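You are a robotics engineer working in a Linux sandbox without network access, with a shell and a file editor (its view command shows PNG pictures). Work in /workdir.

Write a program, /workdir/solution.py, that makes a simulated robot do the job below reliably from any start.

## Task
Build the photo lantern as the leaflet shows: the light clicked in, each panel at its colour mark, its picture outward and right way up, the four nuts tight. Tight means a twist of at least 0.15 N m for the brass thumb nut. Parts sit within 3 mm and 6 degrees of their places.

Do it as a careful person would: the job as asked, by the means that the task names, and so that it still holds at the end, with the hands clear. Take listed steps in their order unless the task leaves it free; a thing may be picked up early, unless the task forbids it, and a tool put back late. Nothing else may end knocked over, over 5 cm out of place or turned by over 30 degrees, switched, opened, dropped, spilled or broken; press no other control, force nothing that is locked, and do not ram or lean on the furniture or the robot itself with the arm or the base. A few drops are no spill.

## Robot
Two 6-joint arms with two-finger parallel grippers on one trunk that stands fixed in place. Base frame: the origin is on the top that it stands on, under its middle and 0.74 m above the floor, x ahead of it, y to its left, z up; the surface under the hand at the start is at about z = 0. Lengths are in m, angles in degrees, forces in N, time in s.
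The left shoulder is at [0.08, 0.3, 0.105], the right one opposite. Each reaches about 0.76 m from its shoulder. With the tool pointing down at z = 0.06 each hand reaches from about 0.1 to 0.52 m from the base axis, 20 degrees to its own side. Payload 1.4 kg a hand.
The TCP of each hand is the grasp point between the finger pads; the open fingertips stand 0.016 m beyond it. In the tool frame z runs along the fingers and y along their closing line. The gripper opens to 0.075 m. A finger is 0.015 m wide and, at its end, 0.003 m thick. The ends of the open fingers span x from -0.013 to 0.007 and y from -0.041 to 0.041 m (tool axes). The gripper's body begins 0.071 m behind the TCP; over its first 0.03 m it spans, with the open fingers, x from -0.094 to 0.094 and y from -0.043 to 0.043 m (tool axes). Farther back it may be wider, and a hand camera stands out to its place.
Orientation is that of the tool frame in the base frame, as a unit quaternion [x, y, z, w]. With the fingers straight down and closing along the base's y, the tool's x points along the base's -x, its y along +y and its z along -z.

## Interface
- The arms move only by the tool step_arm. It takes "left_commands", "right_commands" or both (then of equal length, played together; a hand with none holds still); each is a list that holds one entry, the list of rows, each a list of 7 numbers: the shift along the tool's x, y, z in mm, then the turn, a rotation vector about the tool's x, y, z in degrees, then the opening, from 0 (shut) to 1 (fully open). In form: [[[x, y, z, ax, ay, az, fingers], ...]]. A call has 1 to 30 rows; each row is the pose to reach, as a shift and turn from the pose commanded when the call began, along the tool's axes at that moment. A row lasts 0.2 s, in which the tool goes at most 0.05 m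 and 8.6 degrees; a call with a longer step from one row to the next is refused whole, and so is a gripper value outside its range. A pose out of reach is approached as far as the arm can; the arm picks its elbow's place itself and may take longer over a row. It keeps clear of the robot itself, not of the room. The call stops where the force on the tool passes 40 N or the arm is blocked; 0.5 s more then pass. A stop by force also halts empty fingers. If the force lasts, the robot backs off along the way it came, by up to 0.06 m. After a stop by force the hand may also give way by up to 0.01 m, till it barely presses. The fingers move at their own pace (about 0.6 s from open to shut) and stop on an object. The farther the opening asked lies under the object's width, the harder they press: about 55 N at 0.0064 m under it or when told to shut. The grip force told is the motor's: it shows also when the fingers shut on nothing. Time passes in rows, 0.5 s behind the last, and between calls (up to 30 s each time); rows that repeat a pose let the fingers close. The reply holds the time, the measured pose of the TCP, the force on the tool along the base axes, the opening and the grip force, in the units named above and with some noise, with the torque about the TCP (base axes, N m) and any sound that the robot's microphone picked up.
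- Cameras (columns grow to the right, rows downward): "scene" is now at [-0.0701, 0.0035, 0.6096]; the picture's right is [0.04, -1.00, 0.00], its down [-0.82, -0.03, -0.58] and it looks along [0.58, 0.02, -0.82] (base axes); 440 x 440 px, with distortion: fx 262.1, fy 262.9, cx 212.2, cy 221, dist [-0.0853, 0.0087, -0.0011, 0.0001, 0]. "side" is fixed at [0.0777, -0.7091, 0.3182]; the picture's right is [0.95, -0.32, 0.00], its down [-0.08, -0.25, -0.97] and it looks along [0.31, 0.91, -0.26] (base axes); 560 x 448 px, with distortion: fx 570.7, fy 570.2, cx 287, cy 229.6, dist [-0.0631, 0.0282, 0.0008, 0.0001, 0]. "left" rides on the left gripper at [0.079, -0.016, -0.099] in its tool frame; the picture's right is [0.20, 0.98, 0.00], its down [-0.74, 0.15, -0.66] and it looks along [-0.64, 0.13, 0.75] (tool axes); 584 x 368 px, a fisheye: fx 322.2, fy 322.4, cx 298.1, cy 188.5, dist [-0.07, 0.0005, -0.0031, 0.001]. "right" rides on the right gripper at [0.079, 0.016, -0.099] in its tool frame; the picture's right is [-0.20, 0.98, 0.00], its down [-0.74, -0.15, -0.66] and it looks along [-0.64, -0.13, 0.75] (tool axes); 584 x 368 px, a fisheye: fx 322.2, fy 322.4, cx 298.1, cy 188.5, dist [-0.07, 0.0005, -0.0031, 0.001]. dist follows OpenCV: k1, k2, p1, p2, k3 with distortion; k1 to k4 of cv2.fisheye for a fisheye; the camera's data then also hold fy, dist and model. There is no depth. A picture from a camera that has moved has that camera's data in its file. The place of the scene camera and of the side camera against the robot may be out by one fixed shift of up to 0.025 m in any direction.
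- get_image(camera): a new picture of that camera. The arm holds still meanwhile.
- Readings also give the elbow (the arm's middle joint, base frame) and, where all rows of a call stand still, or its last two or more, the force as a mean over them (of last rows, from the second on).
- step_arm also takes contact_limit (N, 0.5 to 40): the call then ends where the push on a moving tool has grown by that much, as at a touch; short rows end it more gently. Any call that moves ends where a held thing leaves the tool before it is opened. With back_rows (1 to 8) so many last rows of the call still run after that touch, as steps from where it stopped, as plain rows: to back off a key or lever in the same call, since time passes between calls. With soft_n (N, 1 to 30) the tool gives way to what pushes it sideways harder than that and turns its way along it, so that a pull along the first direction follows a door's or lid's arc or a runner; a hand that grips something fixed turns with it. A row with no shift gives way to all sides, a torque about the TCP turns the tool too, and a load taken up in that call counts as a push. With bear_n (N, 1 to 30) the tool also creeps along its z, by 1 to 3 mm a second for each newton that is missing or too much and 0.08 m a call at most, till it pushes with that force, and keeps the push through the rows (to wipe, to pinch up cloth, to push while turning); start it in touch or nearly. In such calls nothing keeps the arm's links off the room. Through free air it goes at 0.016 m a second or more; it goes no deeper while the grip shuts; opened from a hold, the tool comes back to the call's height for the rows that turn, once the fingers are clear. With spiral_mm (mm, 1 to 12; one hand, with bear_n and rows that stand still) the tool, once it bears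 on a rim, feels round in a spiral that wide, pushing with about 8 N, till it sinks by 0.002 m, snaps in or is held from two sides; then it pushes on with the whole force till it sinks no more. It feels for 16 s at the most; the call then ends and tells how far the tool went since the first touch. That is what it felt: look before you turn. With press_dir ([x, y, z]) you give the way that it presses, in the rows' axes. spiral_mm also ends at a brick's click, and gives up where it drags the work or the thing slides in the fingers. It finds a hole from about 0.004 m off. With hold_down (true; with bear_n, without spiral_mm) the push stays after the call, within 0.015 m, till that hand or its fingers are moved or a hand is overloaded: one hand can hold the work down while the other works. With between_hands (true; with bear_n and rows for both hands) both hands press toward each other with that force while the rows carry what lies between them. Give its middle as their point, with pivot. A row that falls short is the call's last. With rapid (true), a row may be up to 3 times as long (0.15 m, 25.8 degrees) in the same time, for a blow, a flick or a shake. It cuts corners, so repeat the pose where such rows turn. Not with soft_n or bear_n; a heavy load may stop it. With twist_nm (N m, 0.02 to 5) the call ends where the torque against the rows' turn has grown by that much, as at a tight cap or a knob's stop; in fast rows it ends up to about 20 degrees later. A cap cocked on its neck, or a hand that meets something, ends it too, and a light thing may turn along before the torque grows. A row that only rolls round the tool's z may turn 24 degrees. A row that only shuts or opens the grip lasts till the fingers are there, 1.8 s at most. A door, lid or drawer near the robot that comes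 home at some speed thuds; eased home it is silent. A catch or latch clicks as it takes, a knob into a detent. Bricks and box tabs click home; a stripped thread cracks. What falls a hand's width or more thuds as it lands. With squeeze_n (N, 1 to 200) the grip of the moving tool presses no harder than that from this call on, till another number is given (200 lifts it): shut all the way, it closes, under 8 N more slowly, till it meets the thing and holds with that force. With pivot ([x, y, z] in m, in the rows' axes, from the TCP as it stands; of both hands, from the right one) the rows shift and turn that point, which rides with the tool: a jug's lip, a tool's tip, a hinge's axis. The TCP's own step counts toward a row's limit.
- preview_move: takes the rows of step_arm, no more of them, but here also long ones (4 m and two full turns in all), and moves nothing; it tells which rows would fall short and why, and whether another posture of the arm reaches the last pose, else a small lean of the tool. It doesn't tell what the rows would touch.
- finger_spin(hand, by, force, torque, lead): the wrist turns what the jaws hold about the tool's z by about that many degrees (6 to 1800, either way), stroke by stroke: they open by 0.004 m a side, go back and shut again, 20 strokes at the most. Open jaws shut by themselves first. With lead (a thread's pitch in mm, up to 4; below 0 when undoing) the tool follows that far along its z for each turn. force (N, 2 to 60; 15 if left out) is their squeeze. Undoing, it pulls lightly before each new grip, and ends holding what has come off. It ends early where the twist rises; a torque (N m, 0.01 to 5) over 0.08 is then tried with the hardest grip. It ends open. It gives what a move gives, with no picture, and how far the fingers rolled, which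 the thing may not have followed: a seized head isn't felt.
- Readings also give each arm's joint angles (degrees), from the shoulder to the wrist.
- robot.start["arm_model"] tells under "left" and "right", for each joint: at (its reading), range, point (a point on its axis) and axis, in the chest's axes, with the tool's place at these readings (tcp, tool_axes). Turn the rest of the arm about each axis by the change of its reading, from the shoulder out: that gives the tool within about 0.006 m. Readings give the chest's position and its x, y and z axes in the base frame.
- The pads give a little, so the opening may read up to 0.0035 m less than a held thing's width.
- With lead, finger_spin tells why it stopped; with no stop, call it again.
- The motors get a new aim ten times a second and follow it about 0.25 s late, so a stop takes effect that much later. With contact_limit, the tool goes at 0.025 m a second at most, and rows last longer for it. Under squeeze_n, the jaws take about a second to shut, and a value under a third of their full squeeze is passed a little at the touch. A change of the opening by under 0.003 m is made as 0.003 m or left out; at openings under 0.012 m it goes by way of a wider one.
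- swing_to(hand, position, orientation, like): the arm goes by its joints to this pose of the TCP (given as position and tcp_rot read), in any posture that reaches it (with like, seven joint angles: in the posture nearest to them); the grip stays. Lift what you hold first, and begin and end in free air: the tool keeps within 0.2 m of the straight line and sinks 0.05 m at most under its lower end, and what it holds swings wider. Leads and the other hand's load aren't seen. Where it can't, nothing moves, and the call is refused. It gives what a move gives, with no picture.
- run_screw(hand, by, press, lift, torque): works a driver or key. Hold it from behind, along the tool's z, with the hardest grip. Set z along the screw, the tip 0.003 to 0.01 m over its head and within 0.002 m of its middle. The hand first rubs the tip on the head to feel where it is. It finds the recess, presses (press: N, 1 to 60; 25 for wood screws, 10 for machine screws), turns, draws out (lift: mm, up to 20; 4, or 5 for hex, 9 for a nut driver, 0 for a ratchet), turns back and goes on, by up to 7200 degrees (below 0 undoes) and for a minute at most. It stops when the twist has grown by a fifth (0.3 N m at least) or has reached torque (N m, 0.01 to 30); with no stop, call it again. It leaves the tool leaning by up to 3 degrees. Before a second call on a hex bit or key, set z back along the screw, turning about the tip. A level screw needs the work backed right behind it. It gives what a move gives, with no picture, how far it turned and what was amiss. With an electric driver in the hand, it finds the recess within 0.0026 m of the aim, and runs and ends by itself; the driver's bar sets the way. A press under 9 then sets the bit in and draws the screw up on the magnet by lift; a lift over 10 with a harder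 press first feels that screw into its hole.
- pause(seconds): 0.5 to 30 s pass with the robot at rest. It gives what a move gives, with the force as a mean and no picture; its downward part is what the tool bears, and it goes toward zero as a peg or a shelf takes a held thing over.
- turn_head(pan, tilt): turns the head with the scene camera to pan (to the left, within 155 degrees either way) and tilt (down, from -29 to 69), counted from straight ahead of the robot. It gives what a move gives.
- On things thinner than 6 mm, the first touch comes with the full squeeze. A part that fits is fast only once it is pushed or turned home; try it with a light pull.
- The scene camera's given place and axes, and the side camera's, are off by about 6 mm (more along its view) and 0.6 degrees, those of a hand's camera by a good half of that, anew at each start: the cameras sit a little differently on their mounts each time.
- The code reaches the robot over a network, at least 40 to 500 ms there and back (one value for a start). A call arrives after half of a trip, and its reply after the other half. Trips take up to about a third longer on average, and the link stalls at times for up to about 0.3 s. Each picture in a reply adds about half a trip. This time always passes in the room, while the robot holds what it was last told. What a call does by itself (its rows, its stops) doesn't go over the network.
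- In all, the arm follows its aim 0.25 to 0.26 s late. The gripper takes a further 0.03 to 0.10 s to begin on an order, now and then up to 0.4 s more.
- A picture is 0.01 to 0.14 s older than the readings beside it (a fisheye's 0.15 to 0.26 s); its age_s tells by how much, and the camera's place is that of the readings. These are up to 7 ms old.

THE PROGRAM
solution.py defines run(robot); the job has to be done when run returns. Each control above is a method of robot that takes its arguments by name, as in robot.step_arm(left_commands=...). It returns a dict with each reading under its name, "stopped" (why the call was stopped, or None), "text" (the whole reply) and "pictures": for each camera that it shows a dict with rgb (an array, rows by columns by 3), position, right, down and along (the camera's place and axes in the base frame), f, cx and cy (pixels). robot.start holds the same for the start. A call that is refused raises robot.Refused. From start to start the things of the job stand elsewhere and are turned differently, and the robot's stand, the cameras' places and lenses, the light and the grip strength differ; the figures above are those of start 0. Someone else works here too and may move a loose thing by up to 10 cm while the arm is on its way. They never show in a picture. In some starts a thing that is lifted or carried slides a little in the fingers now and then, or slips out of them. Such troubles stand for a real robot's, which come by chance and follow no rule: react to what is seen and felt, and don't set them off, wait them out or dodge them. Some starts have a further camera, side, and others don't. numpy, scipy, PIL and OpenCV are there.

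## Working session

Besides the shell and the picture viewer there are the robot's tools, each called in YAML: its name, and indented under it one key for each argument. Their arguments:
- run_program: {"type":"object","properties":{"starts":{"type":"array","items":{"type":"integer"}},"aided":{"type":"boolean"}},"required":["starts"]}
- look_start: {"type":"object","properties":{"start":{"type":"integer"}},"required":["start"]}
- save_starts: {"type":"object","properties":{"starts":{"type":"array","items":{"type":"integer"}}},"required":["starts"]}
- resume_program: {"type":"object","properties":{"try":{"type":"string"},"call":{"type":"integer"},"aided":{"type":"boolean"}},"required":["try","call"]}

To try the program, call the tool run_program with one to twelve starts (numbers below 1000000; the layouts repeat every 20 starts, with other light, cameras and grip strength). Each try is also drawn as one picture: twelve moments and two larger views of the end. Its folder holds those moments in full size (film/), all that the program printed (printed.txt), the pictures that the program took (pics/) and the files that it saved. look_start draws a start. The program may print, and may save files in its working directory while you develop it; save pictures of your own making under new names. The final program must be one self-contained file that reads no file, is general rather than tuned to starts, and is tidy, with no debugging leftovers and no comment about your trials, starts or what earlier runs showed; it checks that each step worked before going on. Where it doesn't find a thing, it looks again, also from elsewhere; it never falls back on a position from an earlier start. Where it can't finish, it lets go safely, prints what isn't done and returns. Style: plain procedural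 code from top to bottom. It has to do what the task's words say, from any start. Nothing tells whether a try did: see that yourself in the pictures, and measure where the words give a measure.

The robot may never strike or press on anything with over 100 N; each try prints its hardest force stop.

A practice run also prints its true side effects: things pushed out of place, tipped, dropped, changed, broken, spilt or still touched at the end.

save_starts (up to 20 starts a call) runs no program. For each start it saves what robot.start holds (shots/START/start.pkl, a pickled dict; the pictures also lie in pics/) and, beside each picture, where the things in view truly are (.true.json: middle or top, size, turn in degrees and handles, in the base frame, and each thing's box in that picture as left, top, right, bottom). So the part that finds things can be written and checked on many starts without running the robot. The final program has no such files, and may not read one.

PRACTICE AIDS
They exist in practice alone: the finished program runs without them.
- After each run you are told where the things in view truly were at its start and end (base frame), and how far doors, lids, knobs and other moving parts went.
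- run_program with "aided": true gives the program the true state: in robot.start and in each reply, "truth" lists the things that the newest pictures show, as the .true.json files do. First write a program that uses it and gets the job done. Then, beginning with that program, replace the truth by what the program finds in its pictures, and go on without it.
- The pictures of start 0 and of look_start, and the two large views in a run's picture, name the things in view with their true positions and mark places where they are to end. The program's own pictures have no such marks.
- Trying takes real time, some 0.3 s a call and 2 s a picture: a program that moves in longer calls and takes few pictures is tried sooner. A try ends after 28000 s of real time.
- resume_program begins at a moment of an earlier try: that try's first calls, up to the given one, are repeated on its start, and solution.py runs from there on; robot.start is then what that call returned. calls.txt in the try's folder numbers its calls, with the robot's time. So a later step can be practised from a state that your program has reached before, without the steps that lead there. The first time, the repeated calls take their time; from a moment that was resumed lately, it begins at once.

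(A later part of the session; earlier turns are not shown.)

run_program:
  starts: [240,241,242,243,244,245,246,247,248,249,250,251]
  aided: false

```text
start 240: the program ran to its end; ended at 1594 s after 944 calls; force stops 0; side effects: none; picture: runs/032_start240/film.png
truly, at the start (base frame, m): lantern post middle [0.457, 0.18, 0.056], turned -90.0 degrees; red lantern panel middle [0.425, -0.23, 0.054], turned -90.0 degrees; lantern post middle [0.395, 0.18, 0.056], turned -90.0 degrees; yellow lantern panel middle [0.359, -0.122, 0.054], turned -90.0 degrees; lantern post middle [0.457, 0.25, 0.056], turned -90.0 degrees; green lantern panel middle [0.359, -0.23, 0.054], turned -90.0 degrees; lantern post middle [0.395, 0.25, 0.056], turned -90.0 degrees; blue lantern panel middle [0.425, -0.122, 0.054], turned -90.0 degrees; lantern roof middle [0.274, 0.211, 0.028], turned -46.0 degrees; lantern puck light middle [0.469, 0.067, 0.023], turned -5.0 degrees; brass thumb nut middle [0.205, -0.065, 0.011], turned 93.0 degrees; brass thumb nut middle [0.226, -0.124, 0.019], turned -26.0 degrees; brass thumb nut middle [0.286, -0.185, 0.019], turned 178.0 degrees; brass thumb nut middle [0.267, -0.254, 0.019], turned -90.0 degrees; lantern base middle [0.333, 0.03, 0.068], turned -90.0 degrees; lantern kit board middle [0.355, 0.03, 0.013], turned -90.0 degrees
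truly, at the end (base frame, m): lantern post middle [0.288, 0.075, 0.067], turned -90.0 degrees; red lantern panel middle [0.289, 0.031, 0.069], turned -90.0 degrees; lantern post middle [0.378, 0.075, 0.067], turned -90.0 degrees; yellow lantern panel middle [0.333, -0.015, 0.069], turned 0.0 degrees; lantern post middle [0.288, -0.015, 0.067], turned 180.0 degrees; green lantern panel middle [0.378, 0.031, 0.069], turned 90.0 degrees; lantern post middle [0.378, -0.015, 0.067], turned 180.0 degrees; blue lantern panel middle [0.334, 0.076, 0.069], turned 180.0 degrees; lantern roof middle [0.333, 0.029, 0.131], turned -90.0 degrees; lantern puck light middle [0.333, 0.03, 0.038], turned -139.0 degrees; brass thumb nut middle [0.288, -0.015, 0.126], turned -60.0 degrees; brass thumb nut middle [0.288, 0.075, 0.126], turned -34.0 degrees; brass thumb nut middle [0.378, 0.075, 0.126], turned 150.0 degrees; brass thumb nut middle [0.378, -0.015, 0.126], turned -130.0 degrees; lantern base middle [0.333, 0.03, 0.068], turned -90.0 degrees; orange club t-shirt middle [0.315, -0.584, 0.033], its own corners (two of the hem, then the upper outer ends) [[0.249, -0.587, 0.002], [0.306, -0.589, 0.001], [0.343, -0.683, 0.001], [0.258, -0.506, 0.006]], the middle of its top edge [0.397, -0.59, 0.002], 20% lying open
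The lantern is built.

start 241: the program ran to its end; ended at 1678 s after 947 calls; force stops 0; side effects: none; picture: runs/032_start241/film.png
truly, at the start (base frame, m): lantern post middle [0.407, 0.18, 0.056], turned -90.0 degrees; red lantern panel middle [0.375, -0.23, 0.054], turned -90.0 degrees; lantern post middle [0.345, 0.18, 0.056], turned -90.0 degrees; yellow lantern panel middle [0.309, -0.122, 0.054], turned -90.0 degrees; lantern post middle [0.407, 0.25, 0.056], turned -90.0 degrees; green lantern panel middle [0.309, -0.23, 0.054], turned -90.0 degrees; lantern post middle [0.345, 0.25, 0.056], turned -90.0 degrees; blue lantern panel middle [0.375, -0.122, 0.054], turned -90.0 degrees; lantern roof middle [0.239, 0.308, 0.028], turned -66.0 degrees; lantern puck light middle [0.393, -0.022, 0.023], turned -101.0 degrees; brass thumb nut middle [0.232, -0.075, 0.019], turned 100.0 degrees; brass thumb nut middle [0.209, -0.173, 0.019], turned 111.0 degrees; brass thumb nut middle [0.129, -0.197, 0.009], turned 71.0 degrees; brass thumb nut middle [0.217, -0.254, 0.019], turned -90.0 degrees; lantern base middle [0.283, 0.03, 0.068], turned -90.0 degrees; lantern kit board middle [0.305, 0.03, 0.013], turned -90.0 degrees
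truly, at the end (base frame, m): lantern post middle [0.238, 0.075, 0.067], turned -90.0 degrees; red lantern panel middle [0.237, 0.03, 0.069], turned -90.0 degrees; lantern post middle [0.328, 0.075, 0.067], turned -90.0 degrees; yellow lantern panel middle [0.282, -0.016, 0.069], turned -1.0 degrees; lantern post middle [0.237, -0.015, 0.067], turned 180.0 degrees; green lantern panel middle [0.327, 0.029, 0.069], turned 90.0 degrees; lantern post middle [0.328, -0.016, 0.067], turned 180.0 degrees; blue lantern panel middle [0.282, 0.075, 0.069], turned 179.0 degrees; lantern roof middle [0.284, 0.029, 0.131], turned 180.0 degrees; lantern puck light middle [0.283, 0.03, 0.038], turned -77.0 degrees; brass thumb nut middle [0.328, 0.074, 0.126], turned 52.0 degrees; brass thumb nut middle [0.238, 0.075, 0.126], turned 63.0 degrees; brass thumb nut middle [0.238, -0.015, 0.126], turned -2.0 degrees; brass thumb nut middle [0.328, -0.016, 0.126], turned -50.0 degrees; lantern base middle [0.283, 0.03, 0.068], turned -90.0 degrees; orange club t-shirt middle [0.265, -0.584, 0.033], its own corners (two of the hem, then the upper outer ends) [[0.199, -0.587, 0.002], [0.256, -0.589, 0.001], [0.293, -0.683, 0.001], [0.208, -0.506, 0.006]], the middle of its top edge [0.347, -0.59, 0.002], 20% lying open
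The lantern is built.

start 242: the program ran to its end; ended at 1651 s after 842 calls; force stops 0; side effects: none; picture: runs/032_start242/film.png
truly, at the start (base frame, m): lantern post middle [0.457, 0.23, 0.056], turned -90.0 degrees; red lantern panel middle [0.425, -0.18, 0.054], turned -90.0 degrees; lantern post middle [0.395, 0.23, 0.056], turned -90.0 degrees; yellow lantern panel middle [0.359, -0.072, 0.054], turned -90.0 degrees; lantern post middle [0.457, 0.3, 0.056], turned -90.0 degrees; green lantern panel middle [0.359, -0.18, 0.054], turned -90.0 degrees; lantern post middle [0.395, 0.3, 0.056], turned -90.0 degrees; blue lantern panel middle [0.425, -0.072, 0.054], turned -90.0 degrees; lantern roof middle [0.251, 0.352, 0.028], turned 65.0 degrees; lantern puck light middle [0.436, 0.077, 0.023], turned -170.0 degrees; brass thumb nut middle [0.272, -0.008, 0.019], turned -105.0 degrees; brass thumb nut middle [0.228, -0.11, 0.019], turned 38.0 degrees; brass thumb nut middle [0.178, -0.151, 0.009], turned -3.0 degrees; brass thumb nut middle [0.267, -0.204, 0.019], turned -90.0 degrees; lantern base middle [0.333, 0.08, 0.068], turned -90.0 degrees; lantern kit board middle [0.355, 0.08, 0.013], turned -90.0 degrees
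truly, at the end (base frame, m): lantern post middle [0.288, 0.125, 0.067], turned -90.0 degrees; red lantern panel middle [0.288, 0.08, 0.069], turned -90.0 degrees; lantern post middle [0.378, 0.125, 0.067], turned -90.0 degrees; yellow lantern panel middle [0.332, 0.034, 0.069], turned 0.0 degrees; lantern post middle [0.288, 0.035, 0.067], turned 179.0 degrees; green lantern panel middle [0.377, 0.079, 0.069], turned 90.0 degrees; lantern post middle [0.378, 0.035, 0.067], turned -90.0 degrees; blue lantern panel middle [0.332, 0.125, 0.069], turned 180.0 degrees; lantern roof middle [0.332, 0.08, 0.131], turned 0.0 degrees; lantern puck light middle [0.333, 0.08, 0.038], turned 160.0 degrees; brass thumb nut middle [0.378, 0.035, 0.126], turned -143.0 degrees; brass thumb nut middle [0.288, 0.125, 0.126], turned 16.0 degrees; brass thumb nut middle [0.288, 0.035, 0.126], turned 7.0 degrees; brass thumb nut middle [0.378, 0.125, 0.126], turned -78.0 degrees; orange club t-shirt middle [0.315, -0.534, 0.033], its own corners (two of the hem, then the upper outer ends) [[0.249, -0.537, 0.002], [0.306, -0.539, 0.001], [0.343, -0.633, 0.001], [0.258, -0.456, 0.006]], the middle of its top edge [0.397, -0.54, 0.002], 20% lying open; lantern base middle [0.333, 0.08, 0.068], turned -90.0 degrees
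The lantern is built.

start 243: the program ran to its end; ended at 1808 s after 910 calls; force stops 0; side effects: none; picture: runs/032_start243/film.png
truly, at the start (base frame, m): lantern post middle [0.407, 0.18, 0.056], turned -90.0 degrees; red lantern panel middle [0.375, -0.23, 0.054], turned -90.0 degrees; lantern post middle [0.345, 0.18, 0.056], turned -90.0 degrees; yellow lantern panel middle [0.309, -0.122, 0.054], turned -90.0 degrees; lantern post middle [0.407, 0.25, 0.056], turned -90.0 degrees; green lantern panel middle [0.309, -0.23, 0.054], turned -90.0 degrees; lantern post middle [0.345, 0.25, 0.056], turned -90.0 degrees; blue lantern panel middle [0.375, -0.122, 0.054], turned -90.0 degrees; lantern roof middle [0.207, 0.263, 0.028], turned -124.0 degrees; lantern puck light middle [0.41, 0.069, 0.023], turned -14.0 degrees; brass thumb nut middle [0.144, -0.063, 0.009], turned 151.0 degrees; brass thumb nut middle [0.236, -0.096, 0.019], turned -47.0 degrees; brass thumb nut middle [0.157, -0.208, 0.009], turned -19.0 degrees; brass thumb nut middle [0.217, -0.254, 0.019], turned -90.0 degrees; photo lantern leaflet middle [0.564, -0.048, 0.133], turned -91.0 degrees; lantern base middle [0.283, 0.03, 0.068], turned -90.0 degrees
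truly, at the end (base frame, m): lantern post middle [0.238, 0.076, 0.067], turned 180.0 degrees; red lantern panel middle [0.237, 0.031, 0.069], turned -91.0 degrees; lantern post middle [0.328, 0.075, 0.067], turned -91.0 degrees; yellow lantern panel middle [0.282, -0.016, 0.069], turned -1.0 degrees; lantern post middle [0.237, -0.015, 0.067], turned 180.0 degrees; green lantern panel middle [0.327, 0.03, 0.069], turned 90.0 degrees; lantern post middle [0.327, -0.016, 0.067], turned 180.0 degrees; blue lantern panel middle [0.283, 0.076, 0.069], turned 179.0 degrees; lantern roof middle [0.283, 0.03, 0.131], turned 179.0 degrees; lantern puck light middle [0.283, 0.03, 0.038], turned -81.0 degrees; brass thumb nut middle [0.238, 0.075, 0.126], turned 114.0 degrees; brass thumb nut middle [0.328, -0.015, 0.126], turned -116.0 degrees; brass thumb nut middle [0.238, -0.015, 0.126], turned 103.0 degrees; brass thumb nut middle [0.328, 0.075, 0.126], turned -31.0 degrees; lantern base middle [0.283, 0.03, 0.068], turned -90.0 degrees; orange club t-shirt middle [0.265, -0.584, 0.033], its own corners (two of the hem, then the upper outer ends) [[0.199, -0.587, 0.002], [0.256, -0.589, 0.001], [0.293, -0.683, 0.001], [0.208, -0.506, 0.006]], the middle of its top edge [0.347, -0.59, 0.002], 20% lying open
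The lantern is built.

start 244: the program ran to its end; ended at 1650 s after 873 calls; force stops 0; side effects: none; picture: runs/032_start244/film.png
truly, at the start (base frame, m): lantern post middle [0.457, 0.13, 0.056], turned -90.0 degrees; red lantern panel middle [0.425, -0.28, 0.054], turned -90.0 degrees; lantern post middle [0.395, 0.13, 0.056], turned -90.0 degrees; yellow lantern panel middle [0.359, -0.172, 0.054], turned -90.0 degrees; lantern post middle [0.457, 0.2, 0.056], turned -90.0 degrees; green lantern panel middle [0.359, -0.28, 0.054], turned -90.0 degrees; lantern post middle [0.395, 0.2, 0.056], turned -90.0 degrees; blue lantern panel middle [0.425, -0.172, 0.054], turned -90.0 degrees; lantern roof middle [0.293, 0.128, 0.028], turned -95.0 degrees; lantern puck light middle [0.452, -0.092, 0.023], turned -6.0 degrees; brass thumb nut middle [0.223, -0.118, 0.019], turned -180.0 degrees; brass thumb nut middle [0.267, -0.196, 0.019], turned -90.0 degrees; brass thumb nut middle [0.191, -0.218, 0.009], turned 80.0 degrees; brass thumb nut middle [0.278, -0.287, 0.019], turned -70.0 degrees; lantern kit board middle [0.355, -0.02, 0.013], turned -90.0 degrees; lantern base middle [0.333, -0.02, 0.068], turned -90.0 degrees
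truly, at the end (base frame, m): lantern post middle [0.289, 0.026, 0.067], turned 180.0 degrees; red lantern panel middle [0.289, -0.019, 0.069], turned -90.0 degrees; lantern post middle [0.379, 0.025, 0.067], turned -91.0 degrees; yellow lantern panel middle [0.332, -0.066, 0.069], turned -1.0 degrees; lantern post middle [0.288, -0.065, 0.067], turned 179.0 degrees; green lantern panel middle [0.378, -0.02, 0.069], turned 89.0 degrees; lantern post middle [0.378, -0.066, 0.067], turned 180.0 degrees; blue lantern panel middle [0.333, 0.025, 0.069], turned 179.0 degrees; lantern roof middle [0.334, -0.02, 0.131], turned -91.0 degrees; lantern puck light middle [0.333, -0.02, 0.038], turned 18.0 degrees; brass thumb nut middle [0.288, 0.025, 0.126], turned 159.0 degrees; brass thumb nut middle [0.378, 0.025, 0.126], turned -85.0 degrees; brass thumb nut middle [0.288, -0.065, 0.126], turned -1.0 degrees; brass thumb nut middle [0.378, -0.065, 0.126], turned -46.0 degrees; lantern base middle [0.333, -0.02, 0.068], turned -90.0 degrees; lantern kit board middle [0.355, -0.02, 0.013], turned -90.0 degrees
The lantern is built.

start 245: the program ran to its end; ended at 1812 s after 1063 calls; force stops 0; side effects: none; picture: runs/032_start245/film.png
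truly, at the start (base frame, m): lantern post middle [0.407, 0.18, 0.056], turned -90.0 degrees; red lantern panel middle [0.375, -0.23, 0.054], turned -90.0 degrees; lantern post middle [0.345, 0.18, 0.056], turned -90.0 degrees; yellow lantern panel middle [0.309, -0.122, 0.054], turned -90.0 degrees; lantern post middle [0.407, 0.25, 0.056], turned -90.0 degrees; green lantern panel middle [0.309, -0.23, 0.054], turned -90.0 degrees; lantern post middle [0.345, 0.25, 0.056], turned -90.0 degrees; blue lantern panel middle [0.375, -0.122, 0.054], turned -90.0 degrees; lantern roof middle [0.196, 0.325, 0.028], turned 110.0 degrees; lantern puck light middle [0.421, -0.014, 0.023], turned 124.0 degrees; brass thumb nut middle [0.217, -0.092, 0.019], turned -90.0 degrees; brass thumb nut middle [0.138, -0.119, 0.009], turned 81.0 degrees; brass thumb nut middle [0.155, -0.178, 0.011], turned -99.0 degrees; brass thumb nut middle [0.232, -0.251, 0.019], turned 46.0 degrees; lantern base middle [0.283, 0.03, 0.068], turned -90.0 degrees; lantern kit board middle [0.305, 0.03, 0.013], turned -90.0 degrees
truly, at the end (base frame, m): lantern post middle [0.238, 0.076, 0.067], turned 180.0 degrees; red lantern panel middle [0.237, 0.031, 0.069], turned -91.0 degrees; lantern post middle [0.328, 0.075, 0.067], turned -90.0 degrees; yellow lantern panel middle [0.282, -0.016, 0.069], turned -1.0 degrees; lantern post middle [0.237, -0.015, 0.067], turned 180.0 degrees; green lantern panel middle [0.327, 0.029, 0.069], turned 89.0 degrees; lantern post middle [0.327, -0.016, 0.067], turned 180.0 degrees; blue lantern panel middle [0.282, 0.075, 0.069], turned 179.0 degrees; lantern roof middle [0.283, 0.03, 0.131], turned -1.0 degrees; lantern puck light middle [0.283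, 0.03, 0.038], turned 154.0 degrees; brass thumb nut middle [0.328, 0.075, 0.126], turned -72.0 degrees; brass thumb nut middle [0.238, 0.075, 0.126], turned 12.0 degrees; brass thumb nut middle [0.238, -0.015, 0.126], turned -98.0 degrees; brass thumb nut middle [0.328, -0.015, 0.126], turned 85.0 degrees; orange club t-shirt middle [0.265, -0.584, 0.033], its own corners (two of the hem, then the upper outer ends) [[0.199, -0.587, 0.002], [0.256, -0.589, 0.001], [0.293, -0.683, 0.001], [0.208, -0.506, 0.006]], the middle of its top edge [0.347, -0.59, 0.002], 20% lying open; lantern base middle [0.283, 0.03, 0.068], turned -90.0 degrees
The lantern is built.

start 246: the program ran to its end; ended at 1800 s after 946 calls; force stops 0; side effects: none; picture: runs/032_start246/film.png
truly, at the start (base frame, m): lantern post middle [0.457, 0.13, 0.056], turned -90.0 degrees; red lantern panel middle [0.425, -0.28, 0.054], turned -90.0 degrees; lantern post middle [0.395, 0.13, 0.056], turned -90.0 degrees; yellow lantern panel middle [0.359, -0.172, 0.054], turned -90.0 degrees; lantern post middle [0.457, 0.2, 0.056], turned -90.0 degrees; green lantern panel middle [0.359, -0.28, 0.054], turned -90.0 degrees; lantern post middle [0.395, 0.2, 0.056], turned -90.0 degrees; blue lantern panel middle [0.425, -0.172, 0.054], turned -90.0 degrees; lantern roof middle [0.265, 0.25, 0.028], turned 100.0 degrees; lantern puck light middle [0.461, -0.085, 0.023], turned 128.0 degrees; brass thumb nut middle [0.172, -0.154, 0.009], turned 88.0 degrees; brass thumb nut middle [0.267, -0.196, 0.019], turned -90.0 degrees; brass thumb nut middle [0.267, -0.25, 0.019], turned -90.0 degrees; brass thumb nut middle [0.247, -0.357, 0.011], turned -8.0 degrees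; lantern kit board middle [0.355, -0.02, 0.013], turned -90.0 degrees; lantern base middle [0.333, -0.02, 0.068], turned -90.0 degrees
truly, at the end (base frame, m): lantern post middle [0.288, 0.026, 0.067], turned 180.0 degrees; red lantern panel middle [0.288, -0.019, 0.069], turned -90.0 degrees; lantern post middle [0.378, 0.025, 0.067], turned -90.0 degrees; yellow lantern panel middle [0.332, -0.065, 0.069], turned 0.0 degrees; lantern post middle [0.287, -0.065, 0.067], turned 179.0 degrees; green lantern panel middle [0.378, -0.02, 0.069], turned 89.0 degrees; lantern post middle [0.378, -0.065, 0.067], turned -180.0 degrees; blue lantern panel middle [0.333, 0.026, 0.069], turned 180.0 degrees; lantern roof middle [0.333, -0.02, 0.131], turned 0.0 degrees; lantern puck light middle [0.333, -0.02, 0.038], turned 111.0 degrees; brass thumb nut middle [0.288, -0.065, 0.126], turned 84.0 degrees; brass thumb nut middle [0.378, 0.025, 0.126], turned -85.0 degrees; brass thumb nut middle [0.378, -0.065, 0.126], turned -134.0 degrees; brass thumb nut middle [0.288, 0.025, 0.126], turned 104.0 degrees; lantern base middle [0.333, -0.02, 0.068], turned -90.0 degrees; lantern kit board middle [0.355, -0.02, 0.013], turned -90.0 degrees
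The lantern is built.

start 247: the program ran to its end; ended at 2081 s after 1063 calls; force stops 0; side effects: none; picture: runs/032_start247/film.png
truly, at the start (base frame, m): lantern post middle [0.457, 0.18, 0.056], turned -90.0 degrees; red lantern panel middle [0.425, -0.23, 0.054], turned -90.0 degrees; lantern post middle [0.395, 0.18, 0.056], turned -90.0 degrees; yellow lantern panel middle [0.359, -0.122, 0.054], turned -90.0 degrees; lantern post middle [0.457, 0.25, 0.056], turned -90.0 degrees; green lantern panel middle [0.359, -0.23, 0.054], turned -90.0 degrees; lantern post middle [0.395, 0.25, 0.056], turned -90.0 degrees; blue lantern panel middle [0.425, -0.122, 0.054], turned -90.0 degrees; lantern roof middle [0.288, 0.296, 0.028], turned -131.0 degrees; lantern puck light middle [0.452, -0.028, 0.023], turned 108.0 degrees; brass thumb nut middle [0.199, -0.07, 0.011], turned -83.0 degrees; brass thumb nut middle [0.241, -0.167, 0.019], turned 37.0 degrees; brass thumb nut middle [0.227, -0.212, 0.019], turned -168.0 degrees; brass thumb nut middle [0.284, -0.269, 0.019], turned -48.0 degrees; photo lantern leaflet middle [0.612, 0.103, 0.133], turned -88.0 degrees; lantern base middle [0.333, 0.03, 0.068], turned -90.0 degrees
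truly, at the end (base frame, m): lantern post middle [0.288, 0.076, 0.067], turned -91.0 degrees; red lantern panel middle [0.287, 0.031, 0.069], turned -91.0 degrees; lantern post middle [0.378, 0.076, 0.067], turned -90.0 degrees; yellow lantern panel middle [0.332, -0.015, 0.069], turned 0.0 degrees; lantern post middle [0.287, -0.015, 0.067], turned 180.0 degrees; green lantern panel middle [0.377, 0.031, 0.069], turned 89.0 degrees; lantern post middle [0.377, -0.015, 0.067], turned -90.0 degrees; blue lantern panel middle [0.333, 0.076, 0.069], turned 179.0 degrees; lantern roof middle [0.332, 0.03, 0.131], turned 180.0 degrees; lantern puck light middle [0.333, 0.03, 0.038], turned 128.0 degrees; brass thumb nut middle [0.288, -0.015, 0.126], turned 56.0 degrees; brass thumb nut middle [0.378, 0.075, 0.126], turned 34.0 degrees; brass thumb nut middle [0.378, -0.015, 0.126], turned -143.0 degrees; brass thumb nut middle [0.288, 0.075, 0.126], turned -9.0 degrees; orange club t-shirt middle [0.315, -0.584, 0.033], its own corners (two of the hem, then the upper outer ends) [[0.249, -0.587, 0.002], [0.306, -0.589, 0.001], [0.343, -0.683, 0.001], [0.258, -0.506, 0.006]], the middle of its top edge [0.397, -0.59, 0.002], 20% lying open; lantern base middle [0.333, 0.03, 0.068], turned -90.0 degrees
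The lantern is built.

start 248: the program ran to its end; ended at 827 s after 489 calls; force stops 4, the hardest at 44 N; side effects: none; picture: runs/032_start248/film.png
truly, at the start (base frame, m): lantern post middle [0.457, 0.23, 0.056], turned -90.0 degrees; red lantern panel middle [0.425, -0.18, 0.054], turned -90.0 degrees; lantern post middle [0.395, 0.23, 0.056], turned -90.0 degrees; yellow lantern panel middle [0.359, -0.072, 0.054], turned -90.0 degrees; lantern post middle [0.457, 0.3, 0.056], turned -90.0 degrees; green lantern panel middle [0.359, -0.18, 0.054], turned -90.0 degrees; lantern post middle [0.395, 0.3, 0.056], turned -90.0 degrees; blue lantern panel middle [0.425, -0.072, 0.054], turned -90.0 degrees; lantern roof middle [0.245, 0.322, 0.028], turned -153.0 degrees; lantern puck light middle [0.467, 0.037, 0.023], turned 25.0 degrees; brass thumb nut middle [0.204, -0.02, 0.011], turned -98.0 degrees; brass thumb nut middle [0.174, -0.085, 0.009], turned 48.0 degrees; brass thumb nut middle [0.204, -0.148, 0.011], turned -98.0 degrees; brass thumb nut middle [0.277, -0.192, 0.019], turned 149.0 degrees; lantern base middle [0.333, 0.08, 0.068], turned -90.0 degrees; lantern kit board middle [0.355, 0.08, 0.013], turned -90.0 degrees
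truly, at the end (base frame, m): lantern post middle [0.288, 0.125, 0.068], turned -90.0 degrees; red lantern panel middle [0.427, -0.18, 0.054], turned -90.0 degrees; lantern post middle [0.378, 0.125, 0.068], turned -91.0 degrees; yellow lantern panel middle [0.364, -0.064, 0.054], turned -90.0 degrees; lantern post middle [0.288, 0.035, 0.068], turned -180.0 degrees; green lantern panel middle [0.31, -0.032, 0.012], turned -1.0 degrees; lantern post middle [0.378, 0.035, 0.068], turned -90.0 degrees; blue lantern panel middle [0.332, 0.125, 0.069], turned -180.0 degrees; lantern roof middle [0.245, 0.322, 0.028], turned -153.0 degrees; lantern puck light middle [0.333, 0.08, 0.038], turned -30.0 degrees; brass thumb nut middle [0.204, -0.02, 0.011], turned -98.0 degrees; brass thumb nut middle [0.174, -0.085, 0.009], turned 48.0 degrees; brass thumb nut middle [0.204, -0.148, 0.011], turned -98.0 degrees; brass thumb nut middle [0.277, -0.192, 0.019], turned 149.0 degrees; orange club t-shirt middle [0.315, -0.534, 0.033], its own corners (two of the hem, then the upper outer ends) [[0.249, -0.537, 0.002], [0.306, -0.539, 0.001], [0.343, -0.633, 0.001], [0.258, -0.456, 0.006]], the middle of its top edge [0.397, -0.54, 0.002], 20% lying open; lantern base middle [0.333, 0.08, 0.068], turned -90.0 degrees
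Stopped: the panel 2 wasn't gripped. Not done: the green panel, the yellow panel, the red panel, the roof, nut 1, nut 2, nut 3, nut 4.

start 249: the program ran to its end; ended at 1929 s after 854 calls; force stops 0; side effects: none; picture: runs/032_start249/film.png
truly, at the start (base frame, m): lantern post middle [0.457, 0.23, 0.056], turned -90.0 degrees; red lantern panel middle [0.425, -0.18, 0.054], turned -90.0 degrees; lantern post middle [0.395, 0.23, 0.056], turned -90.0 degrees; yellow lantern panel middle [0.359, -0.072, 0.054], turned -90.0 degrees; lantern post middle [0.457, 0.3, 0.056], turned -90.0 degrees; green lantern panel middle [0.359, -0.18, 0.054], turned -90.0 degrees; lantern post middle [0.395, 0.3, 0.056], turned -90.0 degrees; blue lantern panel middle [0.425, -0.072, 0.054], turned -90.0 degrees; lantern roof middle [0.26, 0.321, 0.028], turned 94.0 degrees; lantern puck light middle [0.468, 0.12, 0.023], turned -115.0 degrees; brass thumb nut middle [0.247, -0.049, 0.019], turned -25.0 degrees; brass thumb nut middle [0.267, -0.096, 0.019], turned -90.0 degrees; brass thumb nut middle [0.225, -0.141, 0.019], turned 82.0 degrees; brass thumb nut middle [0.178, -0.156, 0.009], turned 82.0 degrees; lantern base middle [0.333, 0.08, 0.068], turned -90.0 degrees; lantern kit board middle [0.355, 0.08, 0.013], turned -90.0 degrees
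truly, at the end (base frame, m): lantern post middle [0.288, 0.125, 0.067], turned -90.0 degrees; red lantern panel middle [0.287, 0.08, 0.069], turned -90.0 degrees; lantern post middle [0.378, 0.125, 0.067], turned -90.0 degrees; yellow lantern panel middle [0.332, 0.035, 0.069], turned 0.0 degrees; lantern post middle [0.288, 0.035, 0.067], turned 180.0 degrees; green lantern panel middle [0.377, 0.08, 0.069], turned 90.0 degrees; lantern post middle [0.377, 0.035, 0.067], turned -90.0 degrees; blue lantern panel middle [0.332, 0.126, 0.069], turned 180.0 degrees; lantern roof middle [0.333, 0.081, 0.131], turned 0.0 degrees; lantern puck light middle [0.333, 0.08, 0.038], turned -152.0 degrees; brass thumb nut middle [0.378, 0.125, 0.126], turned -20.0 degrees; brass thumb nut middle [0.378, 0.035, 0.126], turned -112.0 degrees; brass thumb nut middle [0.288, 0.125, 0.126], turned 92.0 degrees; brass thumb nut middle [0.288, 0.035, 0.126], turned 95.0 degrees; lantern base middle [0.333, 0.08, 0.068], turned -90.0 degrees; orange club t-shirt middle [0.315, -0.534, 0.033], its own corners (two of the hem, then the upper outer ends) [[0.249, -0.537, 0.002], [0.306, -0.539, 0.001], [0.343, -0.633, 0.001], [0.258, -0.456, 0.006]], the middle of its top edge [0.397, -0.54, 0.002], 20% lying open
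The lantern is built.

start 250: the program ran to its end; ended at 1706 s after 978 calls; force stops 0; side effects: none; picture: runs/032_start250/film.png
truly, at the start (base frame, m): lantern post middle [0.457, 0.13, 0.056], turned -90.0 degrees; red lantern panel middle [0.425, -0.28, 0.054], turned -90.0 degrees; lantern post middle [0.395, 0.13, 0.056], turned -90.0 degrees; yellow lantern panel middle [0.359, -0.172, 0.054], turned -90.0 degrees; lantern post middle [0.457, 0.2, 0.056], turned -90.0 degrees; green lantern panel middle [0.359, -0.28, 0.054], turned -90.0 degrees; lantern post middle [0.395, 0.2, 0.056], turned -90.0 degrees; blue lantern panel middle [0.425, -0.172, 0.054], turned -90.0 degrees; lantern roof middle [0.237, 0.175, 0.028], turned 68.0 degrees; lantern puck light middle [0.441, 0.003, 0.023], turned -108.0 degrees; brass thumb nut middle [0.288, -0.115, 0.019], turned 150.0 degrees; brass thumb nut middle [0.181, -0.185, 0.009], turned -62.0 degrees; brass thumb nut middle [0.236, -0.213, 0.019], turned -28.0 degrees; brass thumb nut middle [0.255, -0.297, 0.019], turned -80.0 degrees; lantern kit board middle [0.355, -0.02, 0.013], turned -90.0 degrees; lantern base middle [0.333, -0.02, 0.068], turned -90.0 degrees
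truly, at the end (base frame, m): lantern post middle [0.287, 0.026, 0.067], turned 180.0 degrees; red lantern panel middle [0.287, -0.019, 0.069], turned -90.0 degrees; lantern post middle [0.377, 0.025, 0.067], turned -90.0 degrees; yellow lantern panel middle [0.332, -0.065, 0.069], turned 0.0 degrees; lantern post middle [0.287, -0.065, 0.067], turned 180.0 degrees; green lantern panel middle [0.377, -0.019, 0.069], turned 90.0 degrees; lantern post middle [0.377, -0.065, 0.067], turned -179.0 degrees; blue lantern panel middle [0.332, 0.026, 0.069], turned -180.0 degrees; lantern roof middle [0.333, -0.02, 0.131], turned -1.0 degrees; lantern puck light middle [0.333, -0.02, 0.038], turned -130.0 degrees; brass thumb nut middle [0.377, -0.065, 0.126], turned 75.0 degrees; brass thumb nut middle [0.288, 0.025, 0.126], turned -44.0 degrees; brass thumb nut middle [0.378, 0.025, 0.126], turned -81.0 degrees; brass thumb nut middle [0.287, -0.065, 0.126], turned 112.0 degrees; lantern base middle [0.333, -0.02, 0.068], turned -90.0 degrees; lantern kit board middle [0.355, -0.02, 0.013], turned -90.0 degrees
The lantern is built.

start 251: the program ran to its end; ended at 1598 s after 836 calls; force stops 0; side effects: none; picture: runs/032_start251/film.png
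truly, at the start (base frame, m): lantern post middle [0.457, 0.13, 0.056], turned -90.0 degrees; red lantern panel middle [0.425, -0.28, 0.054], turned -90.0 degrees; lantern post middle [0.395, 0.13, 0.056], turned -90.0 degrees; yellow lantern panel middle [0.359, -0.172, 0.054], turned -90.0 degrees; lantern post middle [0.457, 0.2, 0.056], turned -90.0 degrees; green lantern panel middle [0.359, -0.28, 0.054], turned -90.0 degrees; lantern post middle [0.395, 0.2, 0.056], turned -90.0 degrees; blue lantern panel middle [0.425, -0.172, 0.054], turned -90.0 degrees; lantern roof middle [0.282, 0.227, 0.028], turned 38.0 degrees; lantern puck light middle [0.477, -0.011, 0.023], turned 76.0 degrees; brass thumb nut middle [0.231, -0.154, 0.019], turned -32.0 degrees; brass thumb nut middle [0.174, -0.196, 0.009], turned -73.0 degrees; brass thumb nut middle [0.231, -0.245, 0.019], turned 118.0 degrees; brass thumb nut middle [0.267, -0.304, 0.019], turned -90.0 degrees; lantern kit board middle [0.355, -0.02, 0.013], turned -90.0 degrees; lantern base middle [0.333, -0.02, 0.068], turned -90.0 degrees
truly, at the end (base frame, m): lantern post middle [0.288, 0.026, 0.067], turned 180.0 degrees; red lantern panel middle [0.288, -0.019, 0.069], turned -90.0 degrees; lantern post middle [0.378, 0.025, 0.067], turned -90.0 degrees; yellow lantern panel middle [0.333, -0.066, 0.069], turned -1.0 degrees; lantern post middle [0.288, -0.065, 0.067], turned 179.0 degrees; green lantern panel middle [0.377, -0.02, 0.069], turned 90.0 degrees; lantern post middle [0.378, -0.066, 0.067], turned 180.0 degrees; blue lantern panel middle [0.333, 0.026, 0.069], turned 179.0 degrees; lantern roof middle [0.334, -0.019, 0.131], turned -1.0 degrees; lantern puck light middle [0.333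, -0.02, 0.038], turned 12.0 degrees; brass thumb nut middle [0.378, -0.065, 0.126], turned -52.0 degrees; brass thumb nut middle [0.288, -0.065, 0.126], turned -123.0 degrees; brass thumb nut middle [0.378, 0.025, 0.126], turned 153.0 degrees; brass thumb nut middle [0.288, 0.025, 0.126], turned -110.0 degrees; lantern base middle [0.333, -0.02, 0.068], turned -90.0 degrees; lantern kit board middle [0.355, -0.02, 0.013], turned -90.0 degrees
The lantern is built.
```

```bash
cd /workdir && cp solution.py clean_032.py && cp -r src src_v10 && ls runs/032_start248 && ls runs/032_start248/pics | wc -l && cat lastpics.py && tail -5 runs/032_start248/calls.txt | cut -c1-300; grep -n -i "stop" runs/032_start248/calls.txt | cut -c1-200 | tail
```

```text
calls.txt
film
film.png
pics
printed.txt
solution.py
302
import sys,glob,cv2,numpy as np
run,n=sys.argv[1],int(sys.argv[2]); off=int(sys.argv[3]) if len(sys.argv)>3 else 0
fs=sorted(f for f in glob.glob(f'/workdir/runs/{run}/pics/*.png'))
fs=fs[len(fs)-n-off:len(fs)-off]; ims=[]
for f in fs:
    im=cv2.imread(f); im=im if 'scene' in f else im[::-1,::-1]; im=cv2.resize(im,(584,368)).copy(); cv2.putText(im,f.split('/')[-1],(5,20),0,.6,(0,255,255),2); ims.append(im)
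while len(ims)%3: ims.append(0*ims[0])
cv2.imwrite('/workdir/view/a.png',np.vstack([np.hstack(ims[i:i+3]) for i in range(0,len(ims),3)]))
485 817.4 s step_arm
486 818.7 s step_arm
487 820.3 s step_arm
488 820.9 s preview_move
489 827.0 s step_arm
```

View /workdir/runs/032_start248/film.png

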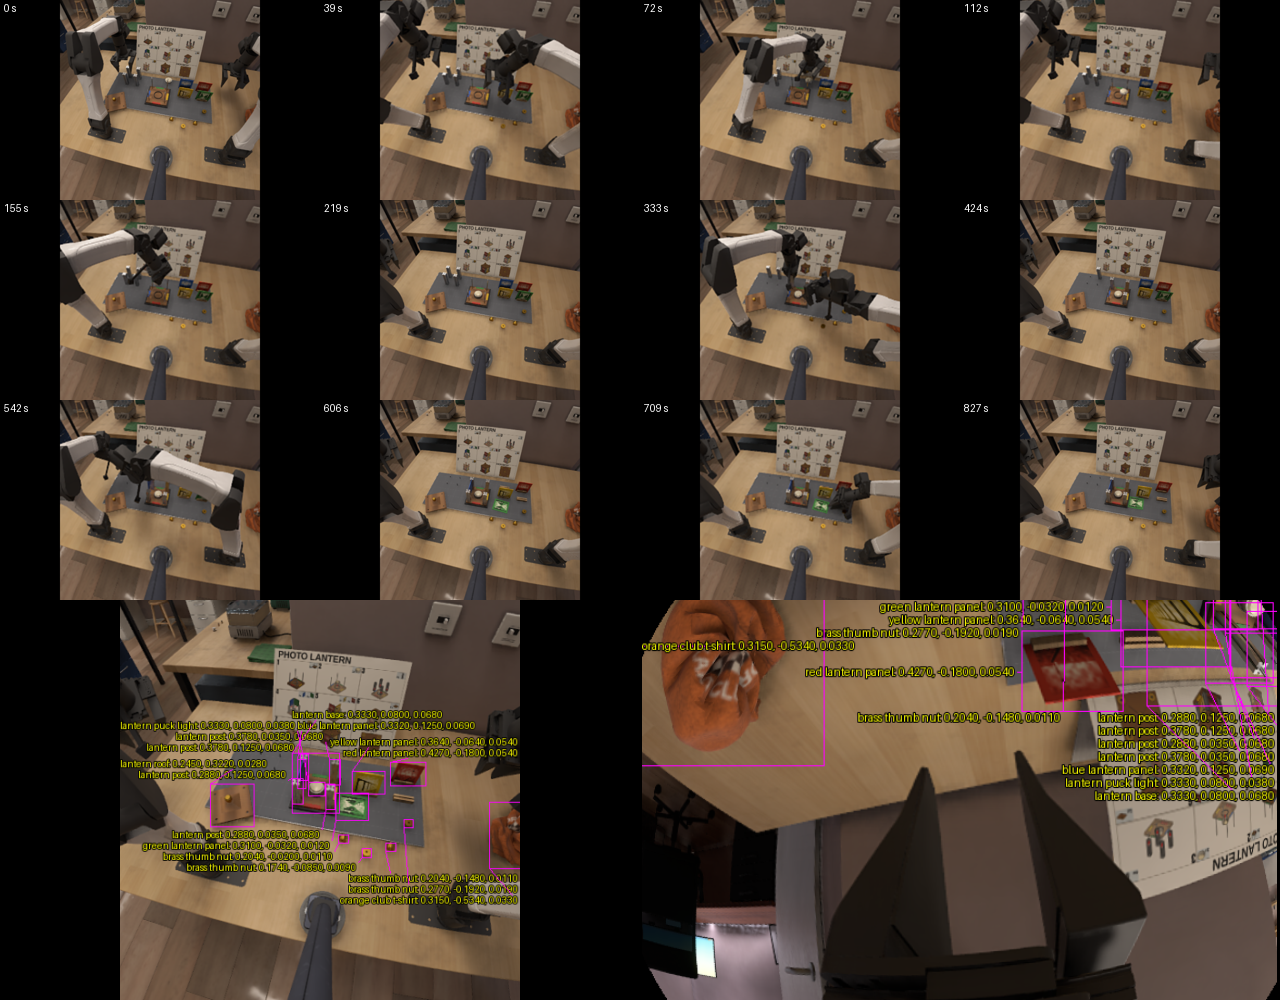

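```bash
cd /workdir && awk '$2>535 && $2<620' runs/032_start248/calls.txt | tr '\n' ';' | cut -c1-2500; echo; ls runs/032_start248/pics/*.png | sed 's/.*\///' | tail -60 | tr '\n' ' '; cat runs/032_start248/pics/$(ls runs/032_start248/pics | grep json | tail -1) | cut -c1-600
```

```text
314 538.6 s step_arm;315 538.8 s get_image;316 539.2 s get_image;317 542.4 s step_arm;318 544.9 s step_arm;319 545.1 s get_image;320 545.5 s get_image;321 548.9 s step_arm;322 550.8 s step_arm;323 552.6 s step_arm;324 555.3 s step_arm;325 555.5 s get_image;326 555.9 s get_image;327 558.8 s step_arm;328 560.7 s step_arm;329 562.0 s step_arm;330 563.4 s step_arm;331 564.9 s step_arm;332 567.2 s step_arm;333 567.4 s get_image;334 567.8 s get_image;335 568.6 s preview_move;336 573.1 s step_arm;337 573.5 s preview_move;338 579.5 s step_arm;339 579.7 s get_image;340 581.7 s preview_move;341 586.6 s step_arm;342 586.8 s get_image;343 587.1 s get_image;344 589.1 s step_arm;345 590.6 s step_arm;346 592.2 s step_arm;347 592.4 s get_image;348 592.7 s get_image;349 594.5 s step_arm;350 596.2 s step_arm;351 596.8 s preview_move;352 600.6 s step_arm;353 601.6 s swing_to;354 601.9 s preview_move;355 605.8 s step_arm;356 606.0 s get_image;357 609.1 s preview_move;358 613.2 s step_arm;359 613.5 s get_image;360 613.8 s get_image;361 614.9 s preview_move;362 617.8 s step_arm;363 618.3 s preview_move;

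319_right.png 324_scene.png 327_right.png 328_right.png 332_right.png 333_right.png 337_right.png 338_right.png 344_right.png 356_right.png 357_left.png 361_right.png 362_left.png 367_right.png 368_left.png 375_left.png 376_right.png 382_scene.png 385_right.png 386_right.png 390_right.png 391_right.png 399_scene.png 402_right.png 403_right.png 408_left.png 413_right.png 414_right.png 418_right.png 419_right.png 429_right.png 430_right.png 434_right.png 435_right.png 440_right.png 441_right.png 445_right.png 446_right.png 453_right.png 454_right.png 457_right.png 461_right.png 462_right.png 470_right.png 477_right.png 478_right.png 482_right.png 483_right.png 491_right.png 498_right.png 499_right.png 507_right.png 516_right.png 517_right.png 521_right.png 522_right.png 526_right.png 527_right.png 531_right.png 532_right.png {"position": [0.3036, -0.1901, 0.0935], "right": [-0.6217, -0.3128, -0.7181], "down": [-0.7636, 0.4462, 0.4667], "along": [0.1744, 0.8384, -0.5163], "f": 322.2, "cx": 298.1, "cy": 188.5, "fy": 322.4, "dist": [-0.07, 0.0005, -0.0031, 0.001], "model": "fisheye", "age_s": 0.255}
```

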